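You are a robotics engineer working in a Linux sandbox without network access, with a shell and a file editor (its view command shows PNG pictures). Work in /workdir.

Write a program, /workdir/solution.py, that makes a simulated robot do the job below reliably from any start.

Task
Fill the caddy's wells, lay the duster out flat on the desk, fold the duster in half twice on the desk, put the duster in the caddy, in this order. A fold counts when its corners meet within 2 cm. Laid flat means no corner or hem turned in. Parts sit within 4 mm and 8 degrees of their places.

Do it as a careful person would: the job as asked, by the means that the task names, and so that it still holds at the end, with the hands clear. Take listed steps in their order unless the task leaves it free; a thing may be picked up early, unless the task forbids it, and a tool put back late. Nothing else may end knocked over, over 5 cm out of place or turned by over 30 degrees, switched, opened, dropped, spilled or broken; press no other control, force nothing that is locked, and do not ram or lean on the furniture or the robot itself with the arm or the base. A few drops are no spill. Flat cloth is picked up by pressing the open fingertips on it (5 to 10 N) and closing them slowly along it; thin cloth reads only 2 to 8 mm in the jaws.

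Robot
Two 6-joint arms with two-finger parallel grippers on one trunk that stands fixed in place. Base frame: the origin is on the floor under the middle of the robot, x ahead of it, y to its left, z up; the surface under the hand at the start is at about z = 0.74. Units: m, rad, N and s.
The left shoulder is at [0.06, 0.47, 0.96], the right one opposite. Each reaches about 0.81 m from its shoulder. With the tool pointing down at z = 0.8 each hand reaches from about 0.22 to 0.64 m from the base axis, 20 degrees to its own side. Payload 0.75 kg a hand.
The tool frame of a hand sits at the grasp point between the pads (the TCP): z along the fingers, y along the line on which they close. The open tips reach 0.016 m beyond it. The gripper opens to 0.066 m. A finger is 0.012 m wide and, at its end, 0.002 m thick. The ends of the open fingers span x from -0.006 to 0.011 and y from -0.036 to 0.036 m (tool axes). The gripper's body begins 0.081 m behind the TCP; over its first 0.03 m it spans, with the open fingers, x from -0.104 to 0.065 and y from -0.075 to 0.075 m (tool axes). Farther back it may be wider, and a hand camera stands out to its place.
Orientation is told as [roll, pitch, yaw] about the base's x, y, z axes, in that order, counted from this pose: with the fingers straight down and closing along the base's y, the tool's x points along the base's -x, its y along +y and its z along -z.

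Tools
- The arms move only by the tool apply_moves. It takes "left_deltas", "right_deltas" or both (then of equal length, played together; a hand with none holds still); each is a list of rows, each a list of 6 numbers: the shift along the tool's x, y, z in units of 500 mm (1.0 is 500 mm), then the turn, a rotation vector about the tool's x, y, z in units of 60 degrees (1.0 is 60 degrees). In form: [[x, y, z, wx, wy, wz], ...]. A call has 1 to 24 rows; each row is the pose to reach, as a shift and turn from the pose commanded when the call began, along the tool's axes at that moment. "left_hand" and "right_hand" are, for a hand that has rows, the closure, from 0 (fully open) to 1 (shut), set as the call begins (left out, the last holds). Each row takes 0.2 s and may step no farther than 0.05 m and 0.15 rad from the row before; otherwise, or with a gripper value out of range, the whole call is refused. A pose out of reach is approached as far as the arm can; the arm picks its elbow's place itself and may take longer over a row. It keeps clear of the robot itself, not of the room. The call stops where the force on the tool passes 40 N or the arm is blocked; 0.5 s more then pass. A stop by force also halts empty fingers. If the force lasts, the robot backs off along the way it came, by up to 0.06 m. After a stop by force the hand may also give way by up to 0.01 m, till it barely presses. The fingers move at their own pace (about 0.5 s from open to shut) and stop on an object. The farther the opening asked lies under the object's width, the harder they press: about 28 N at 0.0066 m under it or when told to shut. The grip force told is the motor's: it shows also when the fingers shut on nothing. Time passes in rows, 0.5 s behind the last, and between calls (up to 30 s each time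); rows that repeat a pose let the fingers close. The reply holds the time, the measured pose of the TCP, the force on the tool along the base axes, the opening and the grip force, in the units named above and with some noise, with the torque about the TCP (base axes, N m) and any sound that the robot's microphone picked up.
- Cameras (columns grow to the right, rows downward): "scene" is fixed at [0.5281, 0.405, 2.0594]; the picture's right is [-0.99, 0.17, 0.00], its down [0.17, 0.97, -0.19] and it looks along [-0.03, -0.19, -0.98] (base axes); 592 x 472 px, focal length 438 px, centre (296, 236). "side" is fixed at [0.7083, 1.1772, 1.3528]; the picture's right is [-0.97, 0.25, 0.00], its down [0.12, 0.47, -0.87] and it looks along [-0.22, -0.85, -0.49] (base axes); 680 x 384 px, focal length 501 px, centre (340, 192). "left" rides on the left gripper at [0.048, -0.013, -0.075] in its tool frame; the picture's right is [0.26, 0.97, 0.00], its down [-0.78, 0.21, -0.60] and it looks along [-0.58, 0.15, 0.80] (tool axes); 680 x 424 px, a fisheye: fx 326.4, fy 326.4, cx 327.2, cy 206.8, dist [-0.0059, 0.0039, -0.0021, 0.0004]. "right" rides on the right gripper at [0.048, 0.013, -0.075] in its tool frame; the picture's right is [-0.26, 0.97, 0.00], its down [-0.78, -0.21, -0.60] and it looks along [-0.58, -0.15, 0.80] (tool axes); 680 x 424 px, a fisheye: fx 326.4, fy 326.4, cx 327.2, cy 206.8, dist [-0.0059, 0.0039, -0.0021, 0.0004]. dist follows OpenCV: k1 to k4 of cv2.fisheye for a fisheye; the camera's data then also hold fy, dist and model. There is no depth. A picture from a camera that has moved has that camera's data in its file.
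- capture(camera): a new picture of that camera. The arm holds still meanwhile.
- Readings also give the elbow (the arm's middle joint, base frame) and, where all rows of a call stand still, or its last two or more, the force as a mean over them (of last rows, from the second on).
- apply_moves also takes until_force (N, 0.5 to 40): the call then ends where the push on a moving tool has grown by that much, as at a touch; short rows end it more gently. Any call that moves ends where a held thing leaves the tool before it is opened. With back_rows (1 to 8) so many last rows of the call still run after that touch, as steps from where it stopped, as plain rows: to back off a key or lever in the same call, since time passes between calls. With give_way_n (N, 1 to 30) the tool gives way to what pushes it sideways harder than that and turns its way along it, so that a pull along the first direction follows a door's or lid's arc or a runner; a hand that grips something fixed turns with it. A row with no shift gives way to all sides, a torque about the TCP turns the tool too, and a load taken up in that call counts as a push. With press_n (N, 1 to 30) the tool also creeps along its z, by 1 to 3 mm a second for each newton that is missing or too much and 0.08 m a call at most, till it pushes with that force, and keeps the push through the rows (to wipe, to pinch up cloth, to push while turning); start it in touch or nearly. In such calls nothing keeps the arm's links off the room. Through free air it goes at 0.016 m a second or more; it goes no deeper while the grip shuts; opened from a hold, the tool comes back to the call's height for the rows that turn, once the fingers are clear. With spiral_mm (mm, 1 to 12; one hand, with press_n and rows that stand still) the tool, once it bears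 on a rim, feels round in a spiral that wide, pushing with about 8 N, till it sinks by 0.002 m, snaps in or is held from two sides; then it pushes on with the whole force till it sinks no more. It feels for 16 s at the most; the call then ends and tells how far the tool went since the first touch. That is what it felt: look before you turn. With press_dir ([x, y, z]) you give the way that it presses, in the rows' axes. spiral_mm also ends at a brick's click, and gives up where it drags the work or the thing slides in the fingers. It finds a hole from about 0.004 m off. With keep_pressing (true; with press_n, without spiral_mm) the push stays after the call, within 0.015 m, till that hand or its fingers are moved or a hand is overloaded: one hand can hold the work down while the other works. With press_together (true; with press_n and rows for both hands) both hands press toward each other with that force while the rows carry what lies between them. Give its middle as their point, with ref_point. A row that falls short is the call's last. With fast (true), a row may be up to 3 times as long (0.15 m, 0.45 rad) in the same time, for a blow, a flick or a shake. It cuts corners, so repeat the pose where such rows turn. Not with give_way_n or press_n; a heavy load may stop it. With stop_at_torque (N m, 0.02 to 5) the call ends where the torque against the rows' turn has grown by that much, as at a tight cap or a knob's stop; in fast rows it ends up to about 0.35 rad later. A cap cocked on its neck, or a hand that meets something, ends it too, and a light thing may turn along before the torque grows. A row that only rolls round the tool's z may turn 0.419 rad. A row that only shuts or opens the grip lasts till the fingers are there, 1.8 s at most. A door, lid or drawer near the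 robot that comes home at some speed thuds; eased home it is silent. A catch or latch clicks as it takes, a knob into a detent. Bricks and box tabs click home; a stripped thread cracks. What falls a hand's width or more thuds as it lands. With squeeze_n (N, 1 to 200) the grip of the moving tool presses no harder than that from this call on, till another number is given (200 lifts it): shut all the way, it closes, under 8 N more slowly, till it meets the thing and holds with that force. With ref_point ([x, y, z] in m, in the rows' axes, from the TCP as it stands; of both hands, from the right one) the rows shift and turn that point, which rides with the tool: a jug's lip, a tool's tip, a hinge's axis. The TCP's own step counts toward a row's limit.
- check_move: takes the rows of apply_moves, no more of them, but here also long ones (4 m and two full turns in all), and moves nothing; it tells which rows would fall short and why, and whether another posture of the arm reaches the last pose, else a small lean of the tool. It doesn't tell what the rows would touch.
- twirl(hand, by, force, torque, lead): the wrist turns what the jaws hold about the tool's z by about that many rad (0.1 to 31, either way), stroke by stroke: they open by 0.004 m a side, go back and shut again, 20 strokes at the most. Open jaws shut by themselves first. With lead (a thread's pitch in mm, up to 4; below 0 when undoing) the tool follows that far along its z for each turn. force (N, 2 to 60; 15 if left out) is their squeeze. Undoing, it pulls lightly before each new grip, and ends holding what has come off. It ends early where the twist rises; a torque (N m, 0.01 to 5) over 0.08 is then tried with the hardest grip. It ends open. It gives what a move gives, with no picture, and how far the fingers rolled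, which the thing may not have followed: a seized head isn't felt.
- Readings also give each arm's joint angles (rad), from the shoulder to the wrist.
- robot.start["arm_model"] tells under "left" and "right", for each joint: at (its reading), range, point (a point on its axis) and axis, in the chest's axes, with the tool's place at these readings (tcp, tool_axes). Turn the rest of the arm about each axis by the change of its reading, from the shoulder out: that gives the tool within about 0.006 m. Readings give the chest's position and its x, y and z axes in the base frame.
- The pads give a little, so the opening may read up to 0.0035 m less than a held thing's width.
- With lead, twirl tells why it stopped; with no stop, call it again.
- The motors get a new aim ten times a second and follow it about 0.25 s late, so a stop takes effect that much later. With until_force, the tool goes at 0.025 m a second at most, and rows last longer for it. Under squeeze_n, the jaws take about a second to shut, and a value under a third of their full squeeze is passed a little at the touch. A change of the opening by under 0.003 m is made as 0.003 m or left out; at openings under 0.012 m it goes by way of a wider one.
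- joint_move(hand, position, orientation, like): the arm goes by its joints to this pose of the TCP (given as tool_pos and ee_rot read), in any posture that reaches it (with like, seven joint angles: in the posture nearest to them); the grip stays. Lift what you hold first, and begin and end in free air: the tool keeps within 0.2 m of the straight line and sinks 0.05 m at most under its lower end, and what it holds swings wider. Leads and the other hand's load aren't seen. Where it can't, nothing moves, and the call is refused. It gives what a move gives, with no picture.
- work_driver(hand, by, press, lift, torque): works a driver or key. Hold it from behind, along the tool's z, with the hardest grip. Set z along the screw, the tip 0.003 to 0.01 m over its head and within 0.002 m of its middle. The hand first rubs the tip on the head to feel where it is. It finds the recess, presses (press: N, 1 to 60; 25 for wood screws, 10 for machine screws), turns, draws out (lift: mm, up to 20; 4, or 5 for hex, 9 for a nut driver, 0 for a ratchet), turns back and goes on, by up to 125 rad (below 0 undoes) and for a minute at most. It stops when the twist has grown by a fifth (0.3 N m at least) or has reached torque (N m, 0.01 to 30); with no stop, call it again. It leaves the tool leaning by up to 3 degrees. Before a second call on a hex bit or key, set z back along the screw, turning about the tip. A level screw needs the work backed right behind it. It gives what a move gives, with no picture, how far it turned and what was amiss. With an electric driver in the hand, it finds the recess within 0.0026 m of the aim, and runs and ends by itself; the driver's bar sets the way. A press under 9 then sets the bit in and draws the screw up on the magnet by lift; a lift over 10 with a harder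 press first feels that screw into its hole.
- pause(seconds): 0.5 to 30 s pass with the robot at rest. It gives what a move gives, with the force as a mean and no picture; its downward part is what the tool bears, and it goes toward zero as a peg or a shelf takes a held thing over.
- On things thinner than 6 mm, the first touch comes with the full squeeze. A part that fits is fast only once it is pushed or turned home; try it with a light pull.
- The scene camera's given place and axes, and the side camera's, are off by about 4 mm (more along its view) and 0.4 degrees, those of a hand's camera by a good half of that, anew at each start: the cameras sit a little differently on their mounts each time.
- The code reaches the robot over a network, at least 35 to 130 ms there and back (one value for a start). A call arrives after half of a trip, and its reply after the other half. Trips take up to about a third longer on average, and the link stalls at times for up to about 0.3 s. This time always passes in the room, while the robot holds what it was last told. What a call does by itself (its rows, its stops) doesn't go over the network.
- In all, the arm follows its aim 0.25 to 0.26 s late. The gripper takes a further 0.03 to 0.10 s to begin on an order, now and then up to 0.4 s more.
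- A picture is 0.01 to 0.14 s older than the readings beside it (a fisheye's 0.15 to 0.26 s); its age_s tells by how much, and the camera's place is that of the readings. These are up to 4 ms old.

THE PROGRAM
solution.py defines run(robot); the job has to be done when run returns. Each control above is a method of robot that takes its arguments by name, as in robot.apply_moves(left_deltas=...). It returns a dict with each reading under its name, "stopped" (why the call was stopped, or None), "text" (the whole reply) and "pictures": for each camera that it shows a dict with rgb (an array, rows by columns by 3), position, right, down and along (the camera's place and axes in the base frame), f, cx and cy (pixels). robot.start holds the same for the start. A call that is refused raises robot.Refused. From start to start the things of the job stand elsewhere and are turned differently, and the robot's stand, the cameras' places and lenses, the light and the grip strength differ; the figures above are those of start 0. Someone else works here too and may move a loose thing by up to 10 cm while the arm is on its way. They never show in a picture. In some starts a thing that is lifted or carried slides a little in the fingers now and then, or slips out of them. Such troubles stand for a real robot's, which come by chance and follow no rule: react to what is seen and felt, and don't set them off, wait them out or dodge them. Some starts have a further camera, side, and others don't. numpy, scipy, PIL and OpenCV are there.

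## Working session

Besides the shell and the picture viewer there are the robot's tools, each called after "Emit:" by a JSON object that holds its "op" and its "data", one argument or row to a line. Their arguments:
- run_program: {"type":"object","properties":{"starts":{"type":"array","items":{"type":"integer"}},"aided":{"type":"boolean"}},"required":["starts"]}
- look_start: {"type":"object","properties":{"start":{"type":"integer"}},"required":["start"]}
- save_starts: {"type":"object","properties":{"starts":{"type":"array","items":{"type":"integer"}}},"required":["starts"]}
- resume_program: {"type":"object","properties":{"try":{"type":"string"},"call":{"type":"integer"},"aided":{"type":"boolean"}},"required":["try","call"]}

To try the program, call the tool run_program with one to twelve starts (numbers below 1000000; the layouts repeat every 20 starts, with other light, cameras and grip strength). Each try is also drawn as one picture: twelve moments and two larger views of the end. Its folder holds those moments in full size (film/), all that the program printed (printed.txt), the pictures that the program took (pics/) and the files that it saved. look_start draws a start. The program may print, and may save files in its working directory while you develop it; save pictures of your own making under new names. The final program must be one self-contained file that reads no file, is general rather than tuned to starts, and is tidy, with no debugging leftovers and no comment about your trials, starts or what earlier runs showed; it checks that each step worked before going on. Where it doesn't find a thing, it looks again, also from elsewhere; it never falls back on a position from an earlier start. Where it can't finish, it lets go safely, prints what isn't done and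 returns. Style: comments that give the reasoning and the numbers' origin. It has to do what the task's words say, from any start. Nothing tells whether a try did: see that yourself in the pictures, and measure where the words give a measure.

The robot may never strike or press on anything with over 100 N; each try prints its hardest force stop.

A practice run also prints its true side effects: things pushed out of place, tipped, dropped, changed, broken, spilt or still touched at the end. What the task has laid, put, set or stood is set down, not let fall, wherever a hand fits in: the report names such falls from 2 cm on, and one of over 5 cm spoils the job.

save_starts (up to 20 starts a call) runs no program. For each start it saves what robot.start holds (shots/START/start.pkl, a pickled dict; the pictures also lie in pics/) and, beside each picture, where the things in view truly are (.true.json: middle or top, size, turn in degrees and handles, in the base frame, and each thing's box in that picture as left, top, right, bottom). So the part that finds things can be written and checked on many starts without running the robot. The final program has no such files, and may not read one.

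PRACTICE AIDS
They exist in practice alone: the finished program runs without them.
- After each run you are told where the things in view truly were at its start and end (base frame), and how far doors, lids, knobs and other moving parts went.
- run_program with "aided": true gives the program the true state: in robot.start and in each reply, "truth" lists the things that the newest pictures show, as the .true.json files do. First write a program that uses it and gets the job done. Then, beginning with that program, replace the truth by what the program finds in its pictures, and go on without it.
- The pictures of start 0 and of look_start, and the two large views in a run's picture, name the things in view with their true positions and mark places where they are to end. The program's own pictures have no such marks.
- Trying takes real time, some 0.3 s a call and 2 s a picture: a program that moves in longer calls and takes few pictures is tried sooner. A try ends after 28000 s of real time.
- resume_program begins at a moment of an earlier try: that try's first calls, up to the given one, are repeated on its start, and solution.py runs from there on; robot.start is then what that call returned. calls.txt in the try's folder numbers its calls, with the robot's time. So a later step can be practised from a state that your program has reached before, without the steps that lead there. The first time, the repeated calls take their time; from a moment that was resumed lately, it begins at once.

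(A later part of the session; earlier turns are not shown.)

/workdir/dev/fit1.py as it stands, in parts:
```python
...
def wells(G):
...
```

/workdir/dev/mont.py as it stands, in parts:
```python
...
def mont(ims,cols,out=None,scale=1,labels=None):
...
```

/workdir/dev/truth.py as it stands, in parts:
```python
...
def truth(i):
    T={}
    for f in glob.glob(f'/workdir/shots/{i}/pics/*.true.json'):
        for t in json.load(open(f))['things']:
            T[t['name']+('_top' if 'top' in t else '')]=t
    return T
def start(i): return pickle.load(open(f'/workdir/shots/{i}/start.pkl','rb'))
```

```bash
cd /workdir
mkdir -p src; cat > src/00_head.py <<'E'
"""Fill the caddy's wells, spread the duster, fold it twice and lay it in the caddy."""
import itertools

import cv2
import numpy as np
from scipy.spatial.transform import Rotation

E
cat > src/10_geometry.py <<'E'
# ---------------------------------------------------------------------------------------------
# Geometry. Poses are 4 x 4 matrices, lengths are in m, angles in rad.
# ---------------------------------------------------------------------------------------------
UP = np.array([0.0, 0.0, 1.0])
DOWN_AXES = np.diag([-1.0, 1.0, -1.0])      # the tool's axes at roll = pitch = yaw = 0
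DESK_Z = 0.74


class Trouble(Exception):
    """A step can't be done; the text tells which."""


def turn(vector):
    return cv2.Rodrigues(np.asarray(vector, float))[0]


def turn_vector(matrix):
    return Rotation.from_matrix(matrix).as_rotvec()


def about_z(angle):
    c, s = np.cos(angle), np.sin(angle)
    return np.array([[c, -s, 0], [s, c, 0], [0, 0, 1]])


def about_y(angle):
    c, s = np.cos(angle), np.sin(angle)
    return np.array([[c, 0, s], [0, 1, 0], [-s, 0, c]])


def pose(position, axes=np.eye(3)):
    matrix = np.eye(4)
    matrix[:3, :3], matrix[:3, 3] = axes, position
    return matrix


def nudge(six):
    """The pose of a small shift and rotation vector."""
    return pose(six[:3], turn(six[3:]))


def on_desk(place):
    """The pose of a thing that stands on the desk at (x, y, yaw)."""
    return pose([place[0], place[1], DESK_Z], about_z(place[2]))


def inverse(matrix):
    return pose(-matrix[:3, :3].T @ matrix[:3, 3], matrix[:3, :3].T)


def carry(matrix, points):
    return np.asarray(points, float) @ matrix[:3, :3].T + matrix[:3, 3]


def shifted(matrix, shift):
    return pose(matrix[:3, 3] + shift, matrix[:3, :3])


def tool_axes(yaw, lean=0.0):
    """Fingers down, leaning their tips toward the heading yaw; they close across that heading."""
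    return about_z(yaw) @ about_y(-lean) @ DOWN_AXES


def wrap(angle):
    return (angle + np.pi) % (2 * np.pi) - np.pi


def heading(vector):
    return np.arctan2(vector[1], vector[0])


def toward(angle):
    return np.array([np.cos(angle), np.sin(angle)])


def norm(vector):
    return np.linalg.norm(vector, axis=-1)


def unit(vector):
    return vector / (norm(vector)[..., None] + 1e-12)


def gap(a, b):
    """The distance and the angle between two poses."""
    cosine = (np.trace(a[:3, :3].T @ b[:3, :3]) - 1) / 2
    return norm(a[:3, 3] - b[:3, 3]), np.arccos(np.clip(cosine, -1, 1))


def between(a, b, part):
    spin = turn_vector(b[:3, :3] @ a[:3, :3].T)
    return pose(a[:3, 3] + part * (b[:3, 3] - a[:3, 3]), turn(part * spin) @ a[:3, :3])


def line(a, b, step=0.03, count=None):
    """The poses of a straight move from a (left out) to b."""
    distance, angle = gap(a, b)
    count = count or max(1, int(np.ceil(max(distance / step, angle / 0.11))))
    return [between(a, b, k / count) for k in range(1, count + 1)]


E
cat > src/20_arms.py <<'E'
# ---------------------------------------------------------------------------------------------
# The arms. The links' lengths and the joints' ranges are those of robot.start["arm_model"].
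# ---------------------------------------------------------------------------------------------
UPPER_ARM, UPPER_ARM_KINK, FOREARM, HAND_LENGTH = 0.3059, 0.1965, 0.3, 0.2
JOINT_LOW = np.array([-3.0, -1.75, 0.33, -2.95, -1.75, -2.95])   # the elbow stays a little bent
JOINT_HIGH = np.array([3.0, 1.17, 3.0, 2.95, 2.1, 2.95])
FULL_OPENING = 0.066
TIP_LENGTH = 0.016                          # from the TCP to the fingers' ends


class Arm:
    """One arm. Its joint angles are counted as the right arm's; the left one is its mirror."""

    def __init__(self, name):
        self.name = name
        self.side = 1 if name == "left" else -1
        self.signs = np.array([-self.side, 1, 1, -self.side, 1, -self.side])
        self.shoulder = np.array([0.06, 0.47 * self.side, 0.96])
        self.offsets = np.zeros(6)          # true minus read angles, found by the Survey
        self.aim = None                     # the pose that was last commanded
        self.aim_joints = None
        self.drift = np.zeros((2, 6))       # what lag() lacks, for falling and rising angles

    def note(self, reply):
        angles = np.array(reply[self.name + "_joint angles"])
        self.joints = angles[[0, 1, 3, 4, 5, 6]] * self.signs
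        axes = Rotation.from_euler("xyz", reply[self.name + "_ee_rot"]).as_matrix() @ DOWN_AXES
        self.read = pose(reply[self.name + "_tool_pos"], axes)
        self.width = reply[self.name + "_width"]
        self.force = np.array(reply[self.name + "_force"])

    def links(self, joints):
        """The elbow's place, the wrist's place and the tool's pose."""
        base = about_z(joints[0])
        forearm = base @ about_y(joints[1] + joints[2])
        axes = forearm @ about_z(joints[3]) @ about_y(joints[4]) @ about_z(joints[5])
        elbow = self.shoulder + UPPER_ARM * (base @ about_y(joints[1] + UPPER_ARM_KINK))[:, 2]
        wrist = elbow + FOREARM * forearm[:, 2]
        return elbow, wrist, pose(wrist + HAND_LENGTH * axes[:, 2], axes)

    def forward(self, joints):
        return self.links(joints)[2]

    def solve(self, target):
        """The true joint angles for a tool pose (elbow up, wrist bent down), or None."""
        reach = target[:3, 3] - HAND_LENGTH * target[:3, 2] - self.shoulder
        cosine = (reach @ reach - UPPER_ARM ** 2 - FOREARM ** 2) / (2 * UPPER_ARM * FOREARM)
        if abs(cosine) > 1:
            return None
        bend = np.arccos(cosine)
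        rise = np.arctan2(norm(reach[:2]), reach[2]) - np.arctan2(
            FOREARM * np.sin(bend), UPPER_ARM + FOREARM * cosine)
        wrist = (about_z(heading(reach)) @ about_y(rise + bend)).T @ target[:3, :3]
        joints = np.array([heading(reach), rise - UPPER_ARM_KINK, bend + UPPER_ARM_KINK,
                           heading(wrist[:, 2]), np.arccos(np.clip(wrist[2, 2], -1, 1)),
                           np.arctan2(wrist[2, 1], -wrist[2, 0])])
        read = joints - self.offsets
        return joints if np.all((read > JOINT_LOW) & (read < JOINT_HIGH)) else None

    def reaches(self, *targets):
        """Whether the arm can go through these poses with a spare bend in elbow and wrist."""
        last = None
        for target in targets:
            joints = self.solve(target)
            if joints is None or joints[2] < 0.48 or joints[4] < 0.3:
                return False
            if last is not None and np.abs(joints - last)[[3, 5]].max() > 2.2:
                return False                # the wrist would have to pass its end stop
            last = joints
        return True

    def correction(self, joints, offsets):
        """What turns a pose that is read at these angles into the true one."""
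        return self.forward(joints + offsets) @ inverse(self.forward(joints))

    @property
    def pose(self):
        return self.correction(self.joints, self.offsets) @ self.read

    def lag(self, joints, way):
        """How far each joint rests from its command after turning this way (+1 or -1).

        Measured in free air: the shoulder sags and sticks the more, the farther the wrist is out.
        """
        out = norm((self.links(joints)[1] - self.shoulder)[:2])
        falling = np.array([0.002, 0.004 + 0.085 * out, 0.013, 0.002, 0.006, 0.006])
        rising = np.array([-0.002, -0.017 + 0.05 * out, -0.0045, -0.002, -0.002, -0.006])
        return np.where(way > 0, rising + self.drift[1], falling + self.drift[0])

    def commands(self, path, dead=0.0008):
        """Joint commands, a row for each true pose, that lead each joint by its friction."""
        at = self.solve(self.pose)
        at = self.joints if at is None else at - self.offsets
        command, rows = self.aim_joints, []
        self.ways = np.zeros(6)
        for target in path:
            if target is not None:
                joints = self.solve(target)
                if joints is None:
                    raise Trouble(f"the {self.name} arm can't reach {target[:3, 3].round(2)}")
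                joints = joints - self.offsets
                moves = np.abs(joints - at) > dead
                self.ways = np.where(moves, np.sign(joints - at), self.ways)
                command = np.where(moves, joints - self.lag(joints, joints - at), command)
                at = np.where(moves, joints, at)
            rows.append(command)
        self.goal_joints = at
        return rows

    def learn(self):
        """After a move in free air, take up part of what each joint has missed its goal by."""
        at = self.solve(self.pose)
        if at is not None:
            miss = np.clip(at - self.offsets - self.goal_joints, -0.008, 0.008)
            for row, way in enumerate((-1, 1)):
                self.drift[row] += np.where(self.ways == way, 0.6 * miss, 0)
            self.drift = np.clip(self.drift, -0.02, 0.02)


class Body:
    """Moves the arms to true poses."""

    def __init__(self, robot):
        self.robot = robot
        self.left, self.right = Arm("left"), Arm("right")
        self.arms = (self.left, self.right)
        self.note(robot.start)
        for arm in self.arms:
            arm.aim, arm.aim_joints = arm.read, arm.joints

    def note(self, reply):
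        for arm in self.arms:
            arm.note(reply)
        return reply["stopped"]

    def swing(self, arm, target):
        """Go by the joints, through free air. This also makes the commanded pose known anew."""
        arm.aim_joints = arm.joints
        joints = arm.commands([target], dead=-1)[0]
        aim = arm.forward(joints)
        angles = Rotation.from_matrix(aim[:3, :3] @ DOWN_AXES).as_euler("xyz")
        stopped = self.note(self.robot.joint_move(
            hand=arm.name, position=aim[:3, 3].tolist(), orientation=angles.tolist(),
            like=np.insert(joints * arm.signs, 2, 0.0).tolist()))
        arm.aim, arm.aim_joints = (arm.read, arm.joints) if stopped else (aim, joints)
        return stopped

    def follow(self, paths, openings=None, rest=0, free=False, **options):
        """Lead the hands through true poses, one a row (None: stay). Tells why it was stopped."""
        length = max(map(len, paths.values())) + rest
        joints = {arm: [arm.aim_joints] + arm.commands(path + [None] * (length - len(path)))
                  for arm, path in paths.items()}
        rows = {arm: [] for arm in paths}
        limit = 3 if options.get("fast") else 1
        for k in range(length):
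            # A row may step 0.05 m and 0.15 rad; longer steps are split, for both hands alike.
            steps = np.array([gap(arm.forward(q[k]), arm.forward(q[k + 1]))
                              for arm, q in joints.items()])
            parts = max(1, int(np.ceil((steps / [0.046, 0.138]).max() / limit)))
            for arm, q in joints.items():
                rows[arm] += [q[k] + (q[k + 1] - q[k]) * (j + 1) / parts for j in range(parts)]
        for first in range(0, len(rows[arm]), 24):
            call, aims = dict(options), {}
            for arm in paths:
                aims[arm] = [arm.forward(q) for q in rows[arm][first:first + 24]]
                steps = [inverse(arm.aim) @ aim for aim in aims[arm]]
                call[arm.name + "_deltas"] = [
                    np.r_[s[:3, 3] / 0.5, turn_vector(s[:3, :3]) / (np.pi / 3)].tolist()
                    for s in steps]
                if first == 0 and openings and arm in openings:
                    call[arm.name + "_hand"] = float(np.clip(1 - openings[arm] / FULL_OPENING, 0, 1))
            stopped = self.note(self.robot.apply_moves(**call))
            for arm in paths:
                if stopped:                 # the robot then commands the pose that it reads
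                    arm.aim, arm.aim_joints = arm.read, arm.joints
                else:
                    arm.aim, arm.aim_joints = aims[arm][-1], rows[arm][first:first + 24][-1]
            if stopped:
                return stopped
        if free:
            for arm in paths:
                arm.learn()
        return None

    def go(self, targets, step=0.03, **options):
        """Move the hands in straight lines, arriving together."""
        count = max(len(line(arm.pose, target, step)) for arm, target in targets.items())
        return self.follow({arm: line(arm.pose, target, count=count)
                            for arm, target in targets.items()}, **options)

    def settle(self, targets, within=0.001, tries=3, **options):
        """Move in free air, and correct the move until the hands are there."""
        for _ in range(tries):
            stopped = self.go(targets, rest=1, free=True, **options)
            misses = [gap(arm.pose, target) for arm, target in targets.items()]
            if stopped or all(d < within and a < 0.006 + 4 * within for d, a in misses):
                break
        return stopped

    def grip(self, openings, rows=1, **options):
        return self.follow({arm: [None] * rows for arm in openings}, openings, **options)


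E
cat > src/30_camera.py <<'E'
# ---------------------------------------------------------------------------------------------
# Pictures
# ---------------------------------------------------------------------------------------------
def sample(image, pixels, border=0.0, nearest=False):
    """The image's values at an array of (column, row)."""
    pixels = np.asarray(pixels, np.float32)
    grid = pixels if pixels.ndim == 3 else pixels.reshape(1, -1, 2)
    values = cv2.remap(image, grid, None, cv2.INTER_NEAREST if nearest else cv2.INTER_LINEAR,
                       borderValue=(border,) * 3)
    return values.reshape(pixels.shape[:-1] + image.shape[2:])


def disc(radius):
    return cv2.getStructuringElement(cv2.MORPH_ELLIPSE, (2 * radius + 1, 2 * radius + 1))


def blobs(mask, least=1):
    """The connected parts of a mask, the largest first."""
    count, labels, stats, _ = cv2.connectedComponentsWithStats(mask.astype(np.uint8))
    order = sorted(range(1, count), key=lambda k: -stats[k, cv2.CC_STAT_AREA])
    return [labels == k for k in order if stats[k, cv2.CC_STAT_AREA] >= least]


class Shot:
    """A picture with its camera. Colours are told relative to the white desk, which takes out
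    the camera's cast and exposure."""

    def __init__(self, data, arm=None):
        self.arm = arm
        self.joints = arm.joints if arm else None
        u, _, vt = np.linalg.svd(np.array([data["right"], data["down"], data["along"]]).T)
        self.given = pose(data["position"], u @ vt)
        self.pose = self.given              # the Survey puts the true pose here
        self.focus = np.array([data["f"], data.get("fy", data["f"])])
        self.centre = np.array([data["cx"], data["cy"]]) - 0.5
        self.bend = data["dist"] if data.get("model") == "fisheye" else None
        rgb = cv2.GaussianBlur(np.asarray(data["rgb"], np.float32), (0, 0), 0.8) + 3
        self.colour = rgb / self.desk_colour(rgb)
        red, green, blue = cv2.split(self.colour)
        self.light = green
        self.white = np.minimum(np.minimum(red, green), blue)
        self.teal = (green - red) / (green + red)
        self.yellow = (green - blue) / (green + blue)
        # The robot is near black and without hue, as is the border of a fisheye's picture.
        most = np.maximum(np.maximum(red, green), blue)
        black = ((most < 0.42) & (most - self.white < 0.02 + 0.16 * most)).astype(np.uint8)
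        self.black = cv2.morphologyEx(black, cv2.MORPH_OPEN, disc(3 if arm else 2))
        self.hidden = cv2.dilate(self.black, disc(3 if arm else 2))

    def desk_colour(self, rgb):
        """Of all that lies where the desk is, the desk has the brightest weakest channel."""
        rows, columns = np.mgrid[0:rgb.shape[0]:4, 0:rgb.shape[1]:4]
        places = self.on_plane(np.dstack([columns, rows]), DESK_Z)
        there = (np.abs(places[..., 0] - 0.55) < 0.35) & (np.abs(places[..., 1] - 0.05) < 0.6)
        colours = rgb[::4, ::4][there] if there.sum() > 300 else rgb.reshape(-1, 3)
        weakest = colours.min(axis=1)
        return np.median(colours[weakest > 0.78 * np.percentile(weakest, 96)], axis=0)

    def lens(self, angle):
        square = angle * angle
        k = self.bend
        return 1 + square * (k[0] + square * (k[1] + square * (k[2] + square * k[3])))

    def project(self, points, camera=None):
        camera = self.pose if camera is None else camera
        seen = (points - camera[:3, 3]) @ camera[:3, :3]
        if self.bend is None:
            scale = 1 / np.maximum(seen[..., 2], 1e-3)
        else:
            radius = norm(seen[..., :2]) + 1e-12
            angle = np.arctan2(radius, seen[..., 2])
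            scale = angle * self.lens(np.minimum(angle, 1.6)) / radius
        return seen[..., :2] * scale[..., None] * self.focus + self.centre

    def rays(self, pixels):
        flat = (np.asarray(pixels, float) - self.centre) / self.focus
        radius = norm(flat)[..., None] + 1e-12
        if self.bend is None:
            angle = np.arctan(radius)
        else:
            angle = radius / self.lens(radius / self.lens(radius))
        return np.concatenate([flat / radius * np.sin(angle), np.cos(angle)], -1) @ self.pose[:3, :3].T

    def on_plane(self, pixels, z):
        rays = self.rays(pixels)
        length = (z - self.pose[2, 3]) / np.minimum(rays[..., 2], -1e-3)
        return self.pose[:3, 3] + rays * length[..., None]

    def crossings(self, image, edge, reach, least, camera=None):
        """Look across each point of an edge for the image's steepest rise along its normal.

        Gives which points found one, the pixels where, and the normals in the picture.
        """
        points, tangents, normals = edge
        pixels = self.project(points, camera)
        across = unit(self.project(points + 1e-4 * tangents, camera) - pixels)[:, ::-1] * [1, -1]
        across *= np.sign(((self.project(points + 1e-4 * normals, camera) - pixels)
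                           * across).sum(1))[:, None]
        steps = np.arange(-reach - 1.5, reach + 1.51, 0.5)
        comb = pixels[:, None] + across[:, None] * steps[None, :, None]
        profile, hidden = sample(image, comb), sample(self.hidden, comb, 1, nearest=True)
        rise = np.where(hidden[:, 4:] | hidden[:, :-4], 0, profile[:, 4:] - profile[:, :-4])
        best = np.clip(rise.argmax(1), 1, rise.shape[1] - 2)
        before, peak, after = (rise[np.arange(len(best)), best + k] for k in (-1, 0, 1))
        found = (peak > least) & (before > 0) & (after > 0) & (peak >= np.maximum(before, after))
        offset = steps[best + 2] + 0.25 * (before - after) / np.minimum(before - 2 * peak + after, -1e-9)
        return found, pixels + across * offset[:, None], across

    def shows(self, points, camera=None):
        return sample(self.hidden, self.project(points, camera), 1, nearest=True) == 0


class Plan:
    """A grid on a level plane, for seeing a picture from above. Rows run along x, columns along y."""

    def __init__(self, low, high, cell):
        self.low, self.cell = np.asarray(low, float), cell
        self.xy = np.dstack(np.meshgrid(np.arange(low[0], high[0], cell),
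                                        np.arange(low[1], high[1], cell), indexing="ij"))

    def view(self, shot, image, z, border=0.0):
        points = np.dstack([self.xy, np.full(self.xy.shape[:2], z)])
        return sample(image, shot.project(points), border)

    def place(self, column_row):
        return self.low + np.asarray(column_row, float)[..., ::-1] * self.cell

    def pixel(self, xy):
        return ((np.asarray(xy)[..., :2] - self.low) / self.cell)[..., ::-1]


# An edge is three arrays: points, tangents, and normals toward the side where the image is higher.
def straight_edge(a, b, normal, step, trim=0.0):
    a, b = np.asarray(a, float), np.asarray(b, float)
    count = max(3, int(norm(b - a) / step))
    parts = trim + (1 - 2 * trim) * (np.arange(count)[:, None] + 0.5) / count
    return a + parts * (b - a), np.tile(unit(b - a), (count, 1)), np.tile(normal, (count, 1))


def joined(edges):
    return tuple(np.vstack(part) for part in zip(*edges))


def carried(matrix, edge):
    return carry(matrix, edge[0]), edge[1] @ matrix[:3, :3].T, edge[2] @ matrix[:3, :3].T


def rectangle(centre, size):
    return np.asarray(centre) + np.array([[-1, -1], [1, -1], [1, 1], [-1, 1]]) * size / 2


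def rim(centre, size, z, step):
    """The rim of a round (size: one diameter) or square hole, with normals pointing outward."""
    if len(size) == 1:
        angles = np.linspace(0, 2 * np.pi, int(np.pi * size[0] / step), endpoint=False)
        out = np.c_[np.cos(angles), np.sin(angles), 0 * angles]
        return np.r_[centre, z] + out * size[0] / 2, np.cross(UP, out), out
    corners = np.c_[rectangle(centre, size), np.full(4, z)]
    return joined(straight_edge(a, b, np.cross(unit(b - a), UP), step, 0.08)
                  for a, b in zip(corners, np.roll(corners, -1, 0)))


def box_edges(size, eye, step, inner=False):
    """The outline of a box that stands on z = 0, seen from eye, with normals pointing inward;
    with inner, the edges between two faces that are in view instead."""
    half, edges = np.asarray(size) / 2, []
    middle = UP * half[2]
    for k, si, sj in itertools.product(range(3), (-1, 1), (-1, 1)):
        i, j = (k + 1) % 3, (k + 2) % 3
        facing = int(si * (eye - middle)[i] > half[i]) + int(sj * (eye - middle)[j] > half[j])
        if facing == (2 if inner else 1):
            out = si * np.eye(3)[i] + sj * np.eye(3)[j]
            mid, along = middle + out * half, np.eye(3)[k] * half[k]
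            normal = si * np.eye(3)[i] - sj * np.eye(3)[j] if inner else -out
            edges.append(straight_edge(mid - along, mid + along, normal, step, 0.04))
    return joined(edges) if edges else None


E
cat > src/40_survey.py <<'E'
# ---------------------------------------------------------------------------------------------
# The survey: where the desk and the caddy are, and how the joints and the cameras are off.
# The caddy's measures were taken from close pictures; its y axis points to the row of wells.
# ---------------------------------------------------------------------------------------------
DESK_SIZE = np.array([0.68, 1.18])
CADDY_SIZE = np.array([0.25, 0.276, 0.04])
TRAY_MIDDLE, TRAY_SIZE = np.array([0.0, -0.034]), np.array([0.243, 0.202])
CADDY_FLOOR = 0.005
WELLS = {"polish bottle": ((-0.0953, 0.104), (0.0403,)), "pot brush": ((-0.0268, 0.104), (0.0523,)),
         "pumice block": ((0.0407, 0.104), (0.029, 0.049)),
         "dry sponge": ((0.1002, 0.104), (0.033, 0.058))}
STAND_FRONT, STAND_TOP = 0.19, 0.92         # the slab that the arms are bolted to
CADDY_RIMS = joined([rim(middle, size, CADDY_SIZE[2], 0.004) for middle, size in WELLS.values()]
                    + [rim(TRAY_MIDDLE, TRAY_SIZE, CADDY_SIZE[2], 0.008)])
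DESK_CORNERS = np.c_[rectangle((0, 0), DESK_SIZE), np.zeros(4)]
DESK_RIM = joined(straight_edge(DESK_CORNERS[a], DESK_CORNERS[b], normal, 0.02, 0.03)
                  for a, b, normal in ((0, 3, (1, 0, 0)), (3, 2, (0, -1, 0))))


class Survey:
    """A Kalman filter over edges seen in all cameras.

    The readings are off by a few degrees, but nearly all of that is a fixed offset in each joint.
    What is left (play in the gears: about 0.8 mm and 0.25 degrees) is fitted anew for each picture.
    """
    PARTS = {"left": slice(0, 12), "right": slice(12, 24), "scene": slice(24, 30),
             "caddy": slice(30, 33), "desk": slice(33, 36), "play": slice(36, 42)}

    def __init__(self, body):
        self.body = body
        hand = [0.04, 0.04, 0.04, 0.06, 0.06, 0.06, 0.0025, 0.0025, 0.004] + [0.004] * 3
        spread = np.r_[hand, hand, 0.004, 0.004, 0.008, [0.007] * 3,
                       0.02, 0.02, 0.1, 0.02, 0.02, 0.01, np.ones(6)]
        self.state, self.doubt = np.zeros(42), np.diag(spread ** 2)
        for arm in body.arms:
            # The task says that the fingertips lie only some millimetres from where they are read.
            joints = arm.solve(pose([0.42, 0.2 * arm.side, 0.85], tool_axes(0)))
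            slope = np.zeros((3, 42))
            for k, step in enumerate(np.eye(6) * 1e-4):
                moved = arm.forward(joints + step) - arm.forward(joints)
                slope[:, self.PARTS[arm.name].start + k] = moved[:3, 3] / 1e-4
            self.doubt = np.linalg.inv(np.linalg.inv(self.doubt) + slope.T @ slope / 0.008 ** 2)

    @property
    def caddy(self):
        return self.state[self.PARTS["caddy"]].copy()

    @property
    def desk(self):
        return self.state[self.PARTS["desk"]].copy()

    def reset(self, part, value, spread):
        where = self.PARTS[part]
        self.state[where] = value
        self.doubt[where, :] = self.doubt[:, where] = 0
        self.doubt[where, where] = np.diag(np.square(spread))

    def loosen(self, by):
        """The caddy may have been shifted by about so much."""
        where = self.PARTS["caddy"]
        self.doubt[where, where] += np.diag(np.square([by, by, 5 * by]))

    def camera(self, shot, state):
        if shot.arm is None:
            return shot.given @ nudge(state[self.PARTS["scene"]])
        mine = state[self.PARTS[shot.arm.name]]
        return (shot.arm.correction(shot.joints, mine[:6]) @ shot.given @ nudge(mine[6:])
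                @ nudge(state[self.PARTS["play"]]))

    def hand(self, shot):
        """The tool's true pose when a hand's picture was taken."""
        return shot.pose @ inverse(self.mount(shot.arm))

    def mount(self, arm):
        """The true pose of a hand's camera in the tool's frame."""
        told = inverse(self.body.first_read[arm]) @ self.body.first_camera[arm]
        return told @ nudge(self.state[self.PARTS[arm.name]][6:])

    def shoot(self, arm=None):
        name = arm.name if arm else "scene"
        shot = Shot(self.body.robot.capture(camera=name)["pictures"][name], arm)
        self.reset("play", 0, [0.0008] * 3 + [0.004] * 3)
        shot.pose = self.camera(shot, self.state)
        return shot

    def sightings(self, shot, state, reach, with_caddy):
        """Edge points found in a picture: (part, points in its frame, pixels, normals), and the
        share of the caddy's outline in view that was found."""
        camera, found, share = self.camera(shot, state), [], 0.0
        caddy, desk = on_desk(state[self.PARTS["caddy"]]), on_desk(state[self.PARTS["desk"]])
        searches = [("desk", desk, DESK_RIM, shot.white, 0.1, reach)]
        if with_caddy:
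            outline = box_edges(CADDY_SIZE, carry(inverse(caddy), camera[:3, 3]), 0.007)
            searches.append(("caddy", caddy, outline, shot.teal, 0.035, reach))
            if reach <= 6:                  # these edges lie close to others
                searches.append(("caddy", caddy, CADDY_RIMS, shot.light, 0.03, min(reach, 3)))
        for part, frame, edge, image, least, span in searches:
            world = carried(frame, edge)
            good, pixels, across = shot.crossings(image, world, span, least, camera)
            if part == "desk":              # the stand can hide the desk's edge and pass for it
                rise = (STAND_TOP - DESK_Z) / max(camera[2, 3] - DESK_Z, STAND_TOP - DESK_Z)
                good &= world[0][:, 0] + rise * (camera[0, 3] - world[0][:, 0]) > STAND_FRONT + 0.02
                good &= sample(shot.white, pixels + 3 * across) > 0.6
            elif image is shot.teal:
                good &= sample(shot.teal, pixels + 3 * across) > 0.12
                share = good.sum() / max(shot.shows(world[0], camera).sum(), 12)
            else:
                good &= sample(shot.teal, pixels - 2 * across) > 0.12
                good &= sample(shot.teal, pixels + 2 * across) > 0.12
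            found.append((part, edge[0][good], pixels[good], across[good]))
        return found, share

    def misfit(self, shot, state, found):
        camera = self.camera(shot, state)
        return np.concatenate([
            ((shot.project(carry(on_desk(state[self.PARTS[part]]), points), camera) - pixels)
             * across).sum(1) for part, points, pixels, across in found])

    def fit(self, shot, reach, with_caddy=True):
        """Fit the state to a picture, looking for edges up to reach pixels away.

        Tells whether it fitted; if not, the state is left as it was.
        """
        names = [shot.arm.name, "play"] if shot.arm else ["scene"]
        free = np.r_[tuple(self.PARTS[name] for name in names + ["caddy", "desk"])]
        known, state = np.linalg.inv(self.doubt), self.state.copy()
        spans = [span for span in (45, 30, 20, 12, 6, 4, 3, 2) if span <= reach]
        for span in spans[:1] + spans:
            found, share = self.sightings(shot, state, span, with_caddy)
            misfit = self.misfit(shot, state, found)
            if len(misfit) < 12:
                return False
            slope = np.zeros((len(misfit), len(state)))
            for k in free:
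                moved = state.copy()
                moved[k] += 1e-5
                slope[:, k] = (self.misfit(shot, moved, found) - misfit) / 1e-5
            step = np.zeros(len(state))
            for _ in range(4):
                # Strays count little. Neighbours share their errors, so each counts as 1.5 px off.
                weight = 1 / (1 + ((misfit + slope @ step) / (span / 4)) ** 2) / 1.5 ** 2
                total = known + slope.T @ (slope * weight[:, None])
                step = -np.linalg.solve(total, slope.T @ (weight * misfit) + known @ (state - self.state))
            state += step
        change = state - self.state
        shot.share, shot.surprise = share, change @ known @ change
        if (with_caddy and share < 0.55) or shot.surprise > 60:
            return False
        self.state, self.doubt = state, np.linalg.inv(total)
        shot.pose = self.camera(shot, state)
        for arm in self.body.arms:
            arm.offsets = state[self.PARTS[arm.name]][:6].copy()
        return True

    def find_desk(self, shot):
        """The desk's edge nearest to the robot and its two ends, as steps in brightness."""
        plan = Plan((0.08, -0.9), (0.9, 1.1), 0.004)
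        white = np.minimum(plan.view(shot, shot.white, DESK_Z, np.nan), 0.8)
        x, y = plan.xy[:, 0, 0], plan.xy[0, :, 1]
        rise = np.nan_to_num(white[2:] - white[:-2])[:, np.abs(y - 0.1) < 0.4].mean(1)
        front = x[1 + rise[x[1:-1] < 0.45].argmax()]
        rise = np.nan_to_num(white[:, 2:] - white[:, :-2])[np.abs(x - front - 0.3) < 0.27].mean(0)
        length = int(round(DESK_SIZE[1] / plan.cell))
        right = y[1 + (rise[:-length] - rise[length:]).argmax()]
        self.reset("desk", [front + DESK_SIZE[0] / 2, right + DESK_SIZE[1] / 2, 0], [0.03, 0.03, 0.01])

    def find_caddy(self, shot):
        """The large teal patch; of its four sides, the wells' one has the dark spots."""
        plan = Plan((0.1, -0.85), (1.05, 0.8), 0.003)
        teal = plan.view(shot, shot.teal, DESK_Z + CADDY_SIZE[2] / 2) > 0.14
        teal = cv2.morphologyEx(teal.astype(np.uint8), cv2.MORPH_OPEN, disc(2))
        patches = blobs(teal, 0.5 * CADDY_SIZE[0] * CADDY_SIZE[1] / plan.cell ** 2)
        if not patches:
            return False
        corners = cv2.boxPoints(cv2.minAreaRect(plan.xy[patches[0]].astype(np.float32)))
        spots = np.array([[*middle, CADDY_SIZE[2]] for middle, _ in WELLS.values()])
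        light = cv2.GaussianBlur(shot.light, (0, 0), 1.5)
        places = [np.r_[corners.mean(0), heading(corners[1] - corners[0]) + k * np.pi / 2]
                  for k in range(4)]
        best = min(places, key=lambda place: sample(
            light, shot.project(carry(on_desk(place), spots))).sum())
        self.reset("caddy", best, [0.02, 0.02, 0.1])
        return self.fit(shot, 12)


E
python3 - <<'E'
import re
p='/workdir/src/20_arms.py'; s=open(p).read()
s=s.replace('''            arm.aim, arm.aim_joints = arm.read, arm.joints

    def note(self, reply):
        for arm''','''            arm.aim, arm.aim_joints = arm.read, arm.joints

    def note(self, reply):
        for arm''')
open(p,'w').write(s)
p='/workdir/src/40_survey.py'; s=open(p).read()
s=s.replace('''        told = inverse(self.body.first_read[arm]) @ self.body.first_camera[arm]
        return told @ nudge''','''        return self.mounts[arm] @ nudge''')
s=s.replace('''        for arm in body.arms:
            # The task says''','''        self.mounts = {arm: inverse(arm.read) @ Shot(body.robot.start["pictures"][arm.name]).given
                       for arm in body.arms}
        for arm in body.arms:
            # The task says''')
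open(p,'w').write(s)
E
cat > dev/build.py <<'E'
import sys,glob
src=''.join(open(f).read() for f in sorted(glob.glob('/workdir/src/*.py')))
open('/workdir/dev/sol.py','w').write(src.rstrip()+'\n')
if len(sys.argv)>1:
    src+='\n'+open('/workdir/dev/logger.py').read()+''.join('\n'+open(f).read() for f in sys.argv[1:])+'\nrun=logged(run)\n'
open('/workdir/solution.py','w').write(src.rstrip()+'\n')
compile(src,'solution.py','exec')
E
cat > dev/logger.py <<'E'
import pickle, time, traceback
np.set_printoptions(precision=3, suppress=True, linewidth=200)
class Logged:
    def __init__(s, r):
        s.r = r; s.start = r.start; s.Refused = r.Refused; s.log = [('start', None, r.start)]; s.T = {}; s.t = 0
        s.see(r.start)
    def see(s, o):
        s.t = o.get('t', s.t)
        for t in o.get('truth', []): s.T[t['name'] + ('_top' if 'top' in t else '')] = t
    def __getattr__(s, n):
        def f(**k):
            try: o = getattr(s.r, n)(**k)
            except s.r.Refused as e:
                s.log.append((n, k, {'refused': str(e)})); print('  [call %d refused: %s]' % (len(s.log) - 1, e)); raise
            s.log.append((n, k, o)); s.see(o)
            if o.get('stopped'): print('  [call %d stopped: %s]' % (len(s.log) - 1, o['stopped']))
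            return o
        return f
def logged(fn):
    def run(robot):
        global LOG
        LOG = Logged(robot); t0 = time.time()
        try: fn(LOG)
        except Exception: print(traceback.format_exc())
        finally:
            pickle.dump(LOG.log, open('log.pkl', 'wb')); print('real %.0f s, cpu %.0f s' % (time.time() - t0, time.process_time()))
    return run
def say(*a): print('%3d %5.0fs' % (len(LOG.log) - 1, LOG.t), *a)
E
cat > dev/t_scene.py <<'E'
import sys; sys.path.insert(0,'/workdir/dev')
from sol import *; from truth import *
np.set_printoptions(precision=1,suppress=True,linewidth=200)
class R: pass
import time
for i in range(20):
    r=R(); r.start=start(i); r.capture=lambda camera: r.start
    b=Body(r); s=Survey(b); T=truth(i); t0=time.time()
    sh=s.shoot(); s.find_desk(sh); ok=s.find_caddy(sh)
    e=s.caddy-[*T['caddy']['centre'][:2],np.radians(T['caddy']['yaw'])]; e[2]=wrap(e[2])
    out=[i,ok,round(sh.share,2),round(sh.surprise),e*[1e3,1e3,57.3],(s.desk-[*T['desk_top']['top'][:2],0])*[1e3,1e3,57.3]]
    for arm in b.arms:
        sh=s.shoot(arm); ok=s.fit(sh,45); out+=[arm.name[0],ok,round(getattr(sh,'share',0),2),round(getattr(sh,'surprise',0)),np.degrees(gap(sh.pose,sh.given)[1]).round(1)]
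    print(*out,round(time.time()-t0,1))
E
python3 dev/build.py; python3 dev/t_scene.py
```

```text
0 True 0.86 3 [-11.2 -13.1   0.7] [-26.2   5.8  -0.1] l True 0.91 4 2.0 r True 1.0 4 3.0 0.1
1 True 0.98 9 [-4.5 -6.5 -0.4] [-18.   14.8  -0.1] l True 0.96 2 1.8 r True 0.98 3 4.7 0.1
2 True 0.93 2 [  6.6 -20.4   0.2] [-8.9 -2.7  0.1] l True 0.93 5 3.1 r True 1.0 4 2.2 0.1
3 True 0.94 2 [-1.  -7.4 -0.5] [-11.3   9.3  -0.3] l False 0.53 1 0.0 r True 0.75 2 2.9 0.1
4 True 0.99 8 [ -5.4 -13.1  -0.2] [32.2  5.7 -0.1] l True 0.92 5 6.0 r True 0.99 3 3.5 0.1
5 True 1.0 5 [ 7.5 -8.9 -0.6] [-4.8 10.1 -0.2] l True 0.98 4 3.1 r True 1.0 2 3.0 0.1
6 True 0.98 6 [11.9 -7.7  0.4] [-4.7 15.3  0.2] l True 1.0 1 1.7 r True 1.0 2 1.4 0.1
7 True 0.99 5 [16.5 -5.9 -0.5] [ 2.1 11.1  0.1] l False 0.08 8 0.0 r True 0.99 5 6.0 0.1
8 True 0.99 5 [-5.2  4.9  0.3] [-19.9  22.7  -0. ] l True 0.98 2 0.9 r True 0.99 2 2.7 0.1
9 True 0.97 5 [ 3.8 -6.9  0.5] [-11.4  13.    0.1] l True 0.72 1 1.5 r True 0.99 2 1.3 0.1
10 True 0.97 3 [  8.3 -14.3   0.1] [-8.5  6.   0.1] l True 1.0 4 5.2 r True 0.92 3 1.5 0.1
11 True 0.98 4 [ -4.9 -10.4  -0.2] [-21.2  11.    0. ] l True 0.97 4 3.9 r True 0.92 2 2.9 0.1
12 True 0.97 9 [16.2 -4.7  0.5] [-0.6 15.8  0.1] l False 0.21 14 0.0 r True 0.96 4 3.0 0.1
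13 True 0.99 6 [ 3.4 -9.3  0.5] [-10.2   7.9  -0.2] l True 0.75 1 3.8 r True 1.0 6 4.3 0.1
14 True 0.96 3 [-6.3 -5.6 -0.6] [-22.2  14.6  -0.1] l True 0.96 5 6.4 r True 0.79 5 5.5 0.1
15 True 0.99 6 [  0.2 -21.2   0.5] [-13.   -1.8  -0.1] l True 0.96 3 2.9 r True 0.99 5 5.1 0.1
16 True 1.0 5 [  6.8 -12.3  -0.3] [-5.6  4.8  0. ] l True 0.94 1 2.1 r True 0.98 1 0.9 0.1
17 True 0.95 4 [ -2.7 -11.2   0. ] [-20.5  13.   -0.1] l False 0.33 9 0.0 r True 1.0 3 4.5 0.1
18 True 1.0 3 [ 0.1 -7.3  0.4] [-14.1  12.9   0. ] l True 0.97 2 2.7 r True 1.0 3 0.6 0.1
19 True 0.98 2 [ 3.  -9.1 -0.2] [-11.3   9.7   0. ] l True 0.74 2 4.4 r True 0.99 2 3.2 0.1
```

```bash
cd /workdir; python3 - <<'E'
p='/workdir/src/40_survey.py'; s=open(p).read()
s=s.replace('np.array([0.68, 1.18])','np.array([0.70, 1.20])')
s=s.replace('''            searches.append(("caddy", caddy, outline, shot.teal, 0.035, reach))
''','''            # A ratio of colours finds the outline from afar; a difference isn't biased by blur.
            image, least = (shot.teal, 0.035) if reach > 3 else (shot.teal_depth, 0.02)
            searches.append(("caddy", caddy, outline, image, least, reach))
''')
s=s.replace('elif image is shot.teal:','elif image is not shot.light:')
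open(p,'w').write(s)
p='/workdir/src/30_camera.py'; s=open(p).read()
s=s.replace('''        self.teal = (green - red) / (green + red)
''','''        self.teal_depth = green - red
        self.teal = (green - red) / (green + red)
''')
open(p,'w').write(s)
E
python3 dev/build.py; python3 dev/t_scene.py | cut -c1-110; python3 - <<'E'
import sys; sys.path.insert(0,'/workdir/dev')
from sol import *; from truth import *; from mont import mont
ims=[]
for i in (2,4,15):
    sh=Shot(start(i)['pictures']['scene']); T=truth(i)
    im=start(i)['pictures']['scene']['rgb'][:,:,::-1].copy()
    P=np.vstack([carry(on_desk([*T['desk_top']['top'][:2],0]),DESK_RIM[0]),carry(on_desk([*T['caddy']['centre'][:2],np.radians(T['caddy']['yaw'])]),CADDY_RIMS[0][::2]),[[STAND_FRONT,y,STAND_TOP] for y in np.arange(-.6,.61,.05)]])
    for u in sh.project(P): cv2.circle(im,tuple(np.round(u).astype(int)),0,(0,0,255),-1)
    ims.append(im)
mont(ims,3,'dev/a.png')
E
```

```text
0 True 1.0 2 [-11.5 -11.6   0.5] [-16.1  -4.7  -0.1] l True 1.0 3 1.9 r True 0.99 3 3.1 0.1
1 True 1.0 1 [-2.8  1.2 -0.2] [-3.7  6.7 -0. ] l True 0.96 1 2.0 r True 0.99 2 4.1 0.1
2 True 0.92 1 [  7.6 -16.6   0.3] [  3.3 -10.    0.1] l True 0.98 4 2.9 r True 1.0 3 2.4 0.1
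3 True 0.99 0 [ 0.1 -3.1 -0.6] [ 1.9 -1.  -0.2] l True 0.84 1 1.7 r True 0.73 3 3.5 0.1
4 True 1.0 2 [-6.2 -7.2 -0.3] [43.5 -5.  -0.1] l True 0.92 5 6.1 r True 0.99 2 3.0 0.1
5 True 1.0 0 [ 8.8  2.2 -0.5] [10.   6.6 -0.1] l True 0.98 4 3.0 r True 1.0 2 3.3 0.1
6 True 0.96 2 [ 7.8 -0.4  0.6] [3.9 8.  0.2] l True 0.97 1 1.9 r True 1.0 1 1.8 0.1
7 True 1.0 2 [14.7 -0.8 -0.2] [13.3  1.9  0.2] l False 0.11 7 0.0 r True 0.99 4 5.7 0.1
8 True 1.0 0 [-4.9  5.4  0.4] [-4.8  5.4 -0. ] l True 1.0 2 0.9 r True 1.0 3 2.6 0.1
9 True 1.0 1 [ 2.5 -3.5  0.5] [-0.2 -0.2  0.1] l True 0.88 0 1.4 r True 1.0 1 1.5 0.1
10 True 1.0 0 [ 2.  -2.7 -0.1] [0.1 0.7 0. ] l True 0.94 4 5.2 r True 0.92 2 1.1 0.1
11 True 0.99 0 [-7.1 -5.6 -0.2] [-10.3  -0.6   0. ] l True 0.95 4 3.8 r True 0.89 1 2.9 0.1
12 True 0.97 5 [14.  -1.4  0.4] [9.5 4.4 0.1] l False 0.06 13 0.0 r True 0.94 5 2.7 0.1
13 True 0.99 1 [ 2.  -1.7  0.5] [ 1.2  2.1 -0.2] l True 0.8 1 3.7 r True 1.0 6 4.9 0.1
14 True 1.0 1 [-4.3 -4.6 -0.2] [-6.4  0.4 -0.1] l True 0.94 4 6.4 r True 0.78 5 5.3 0.1
15 True 1.0 1 [-0.1 -5.6  0.4] [-1.1 -1.5  0.1] l True 0.98 2 2.7 r True 0.99 3 4.4 0.1
16 True 1.0 0 [ 4.7 -4.6 -0.3] [ 5.9 -3.5  0.1] l True 0.96 1 1.9 r True 0.99 1 1.5 0.1
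17 True 1.0 1 [-2.2 -0.3  0.4] [-5.3  8.7 -0. ] l False 0.26 8 0.0 r True 1.0 3 4.8 0.1
18 True 1.0 0 [ 0.3 -3.7  0.5] [-2.   1.6  0. ] l True 0.96 1 2.7 r True 1.0 2 0.2 0.1
19 True 1.0 0 [ 0.9 -5.6 -0.1] [-1.  -4.8  0. ] l True 0.78 2 4.3 r True 0.99 3 3.6 0.1
```

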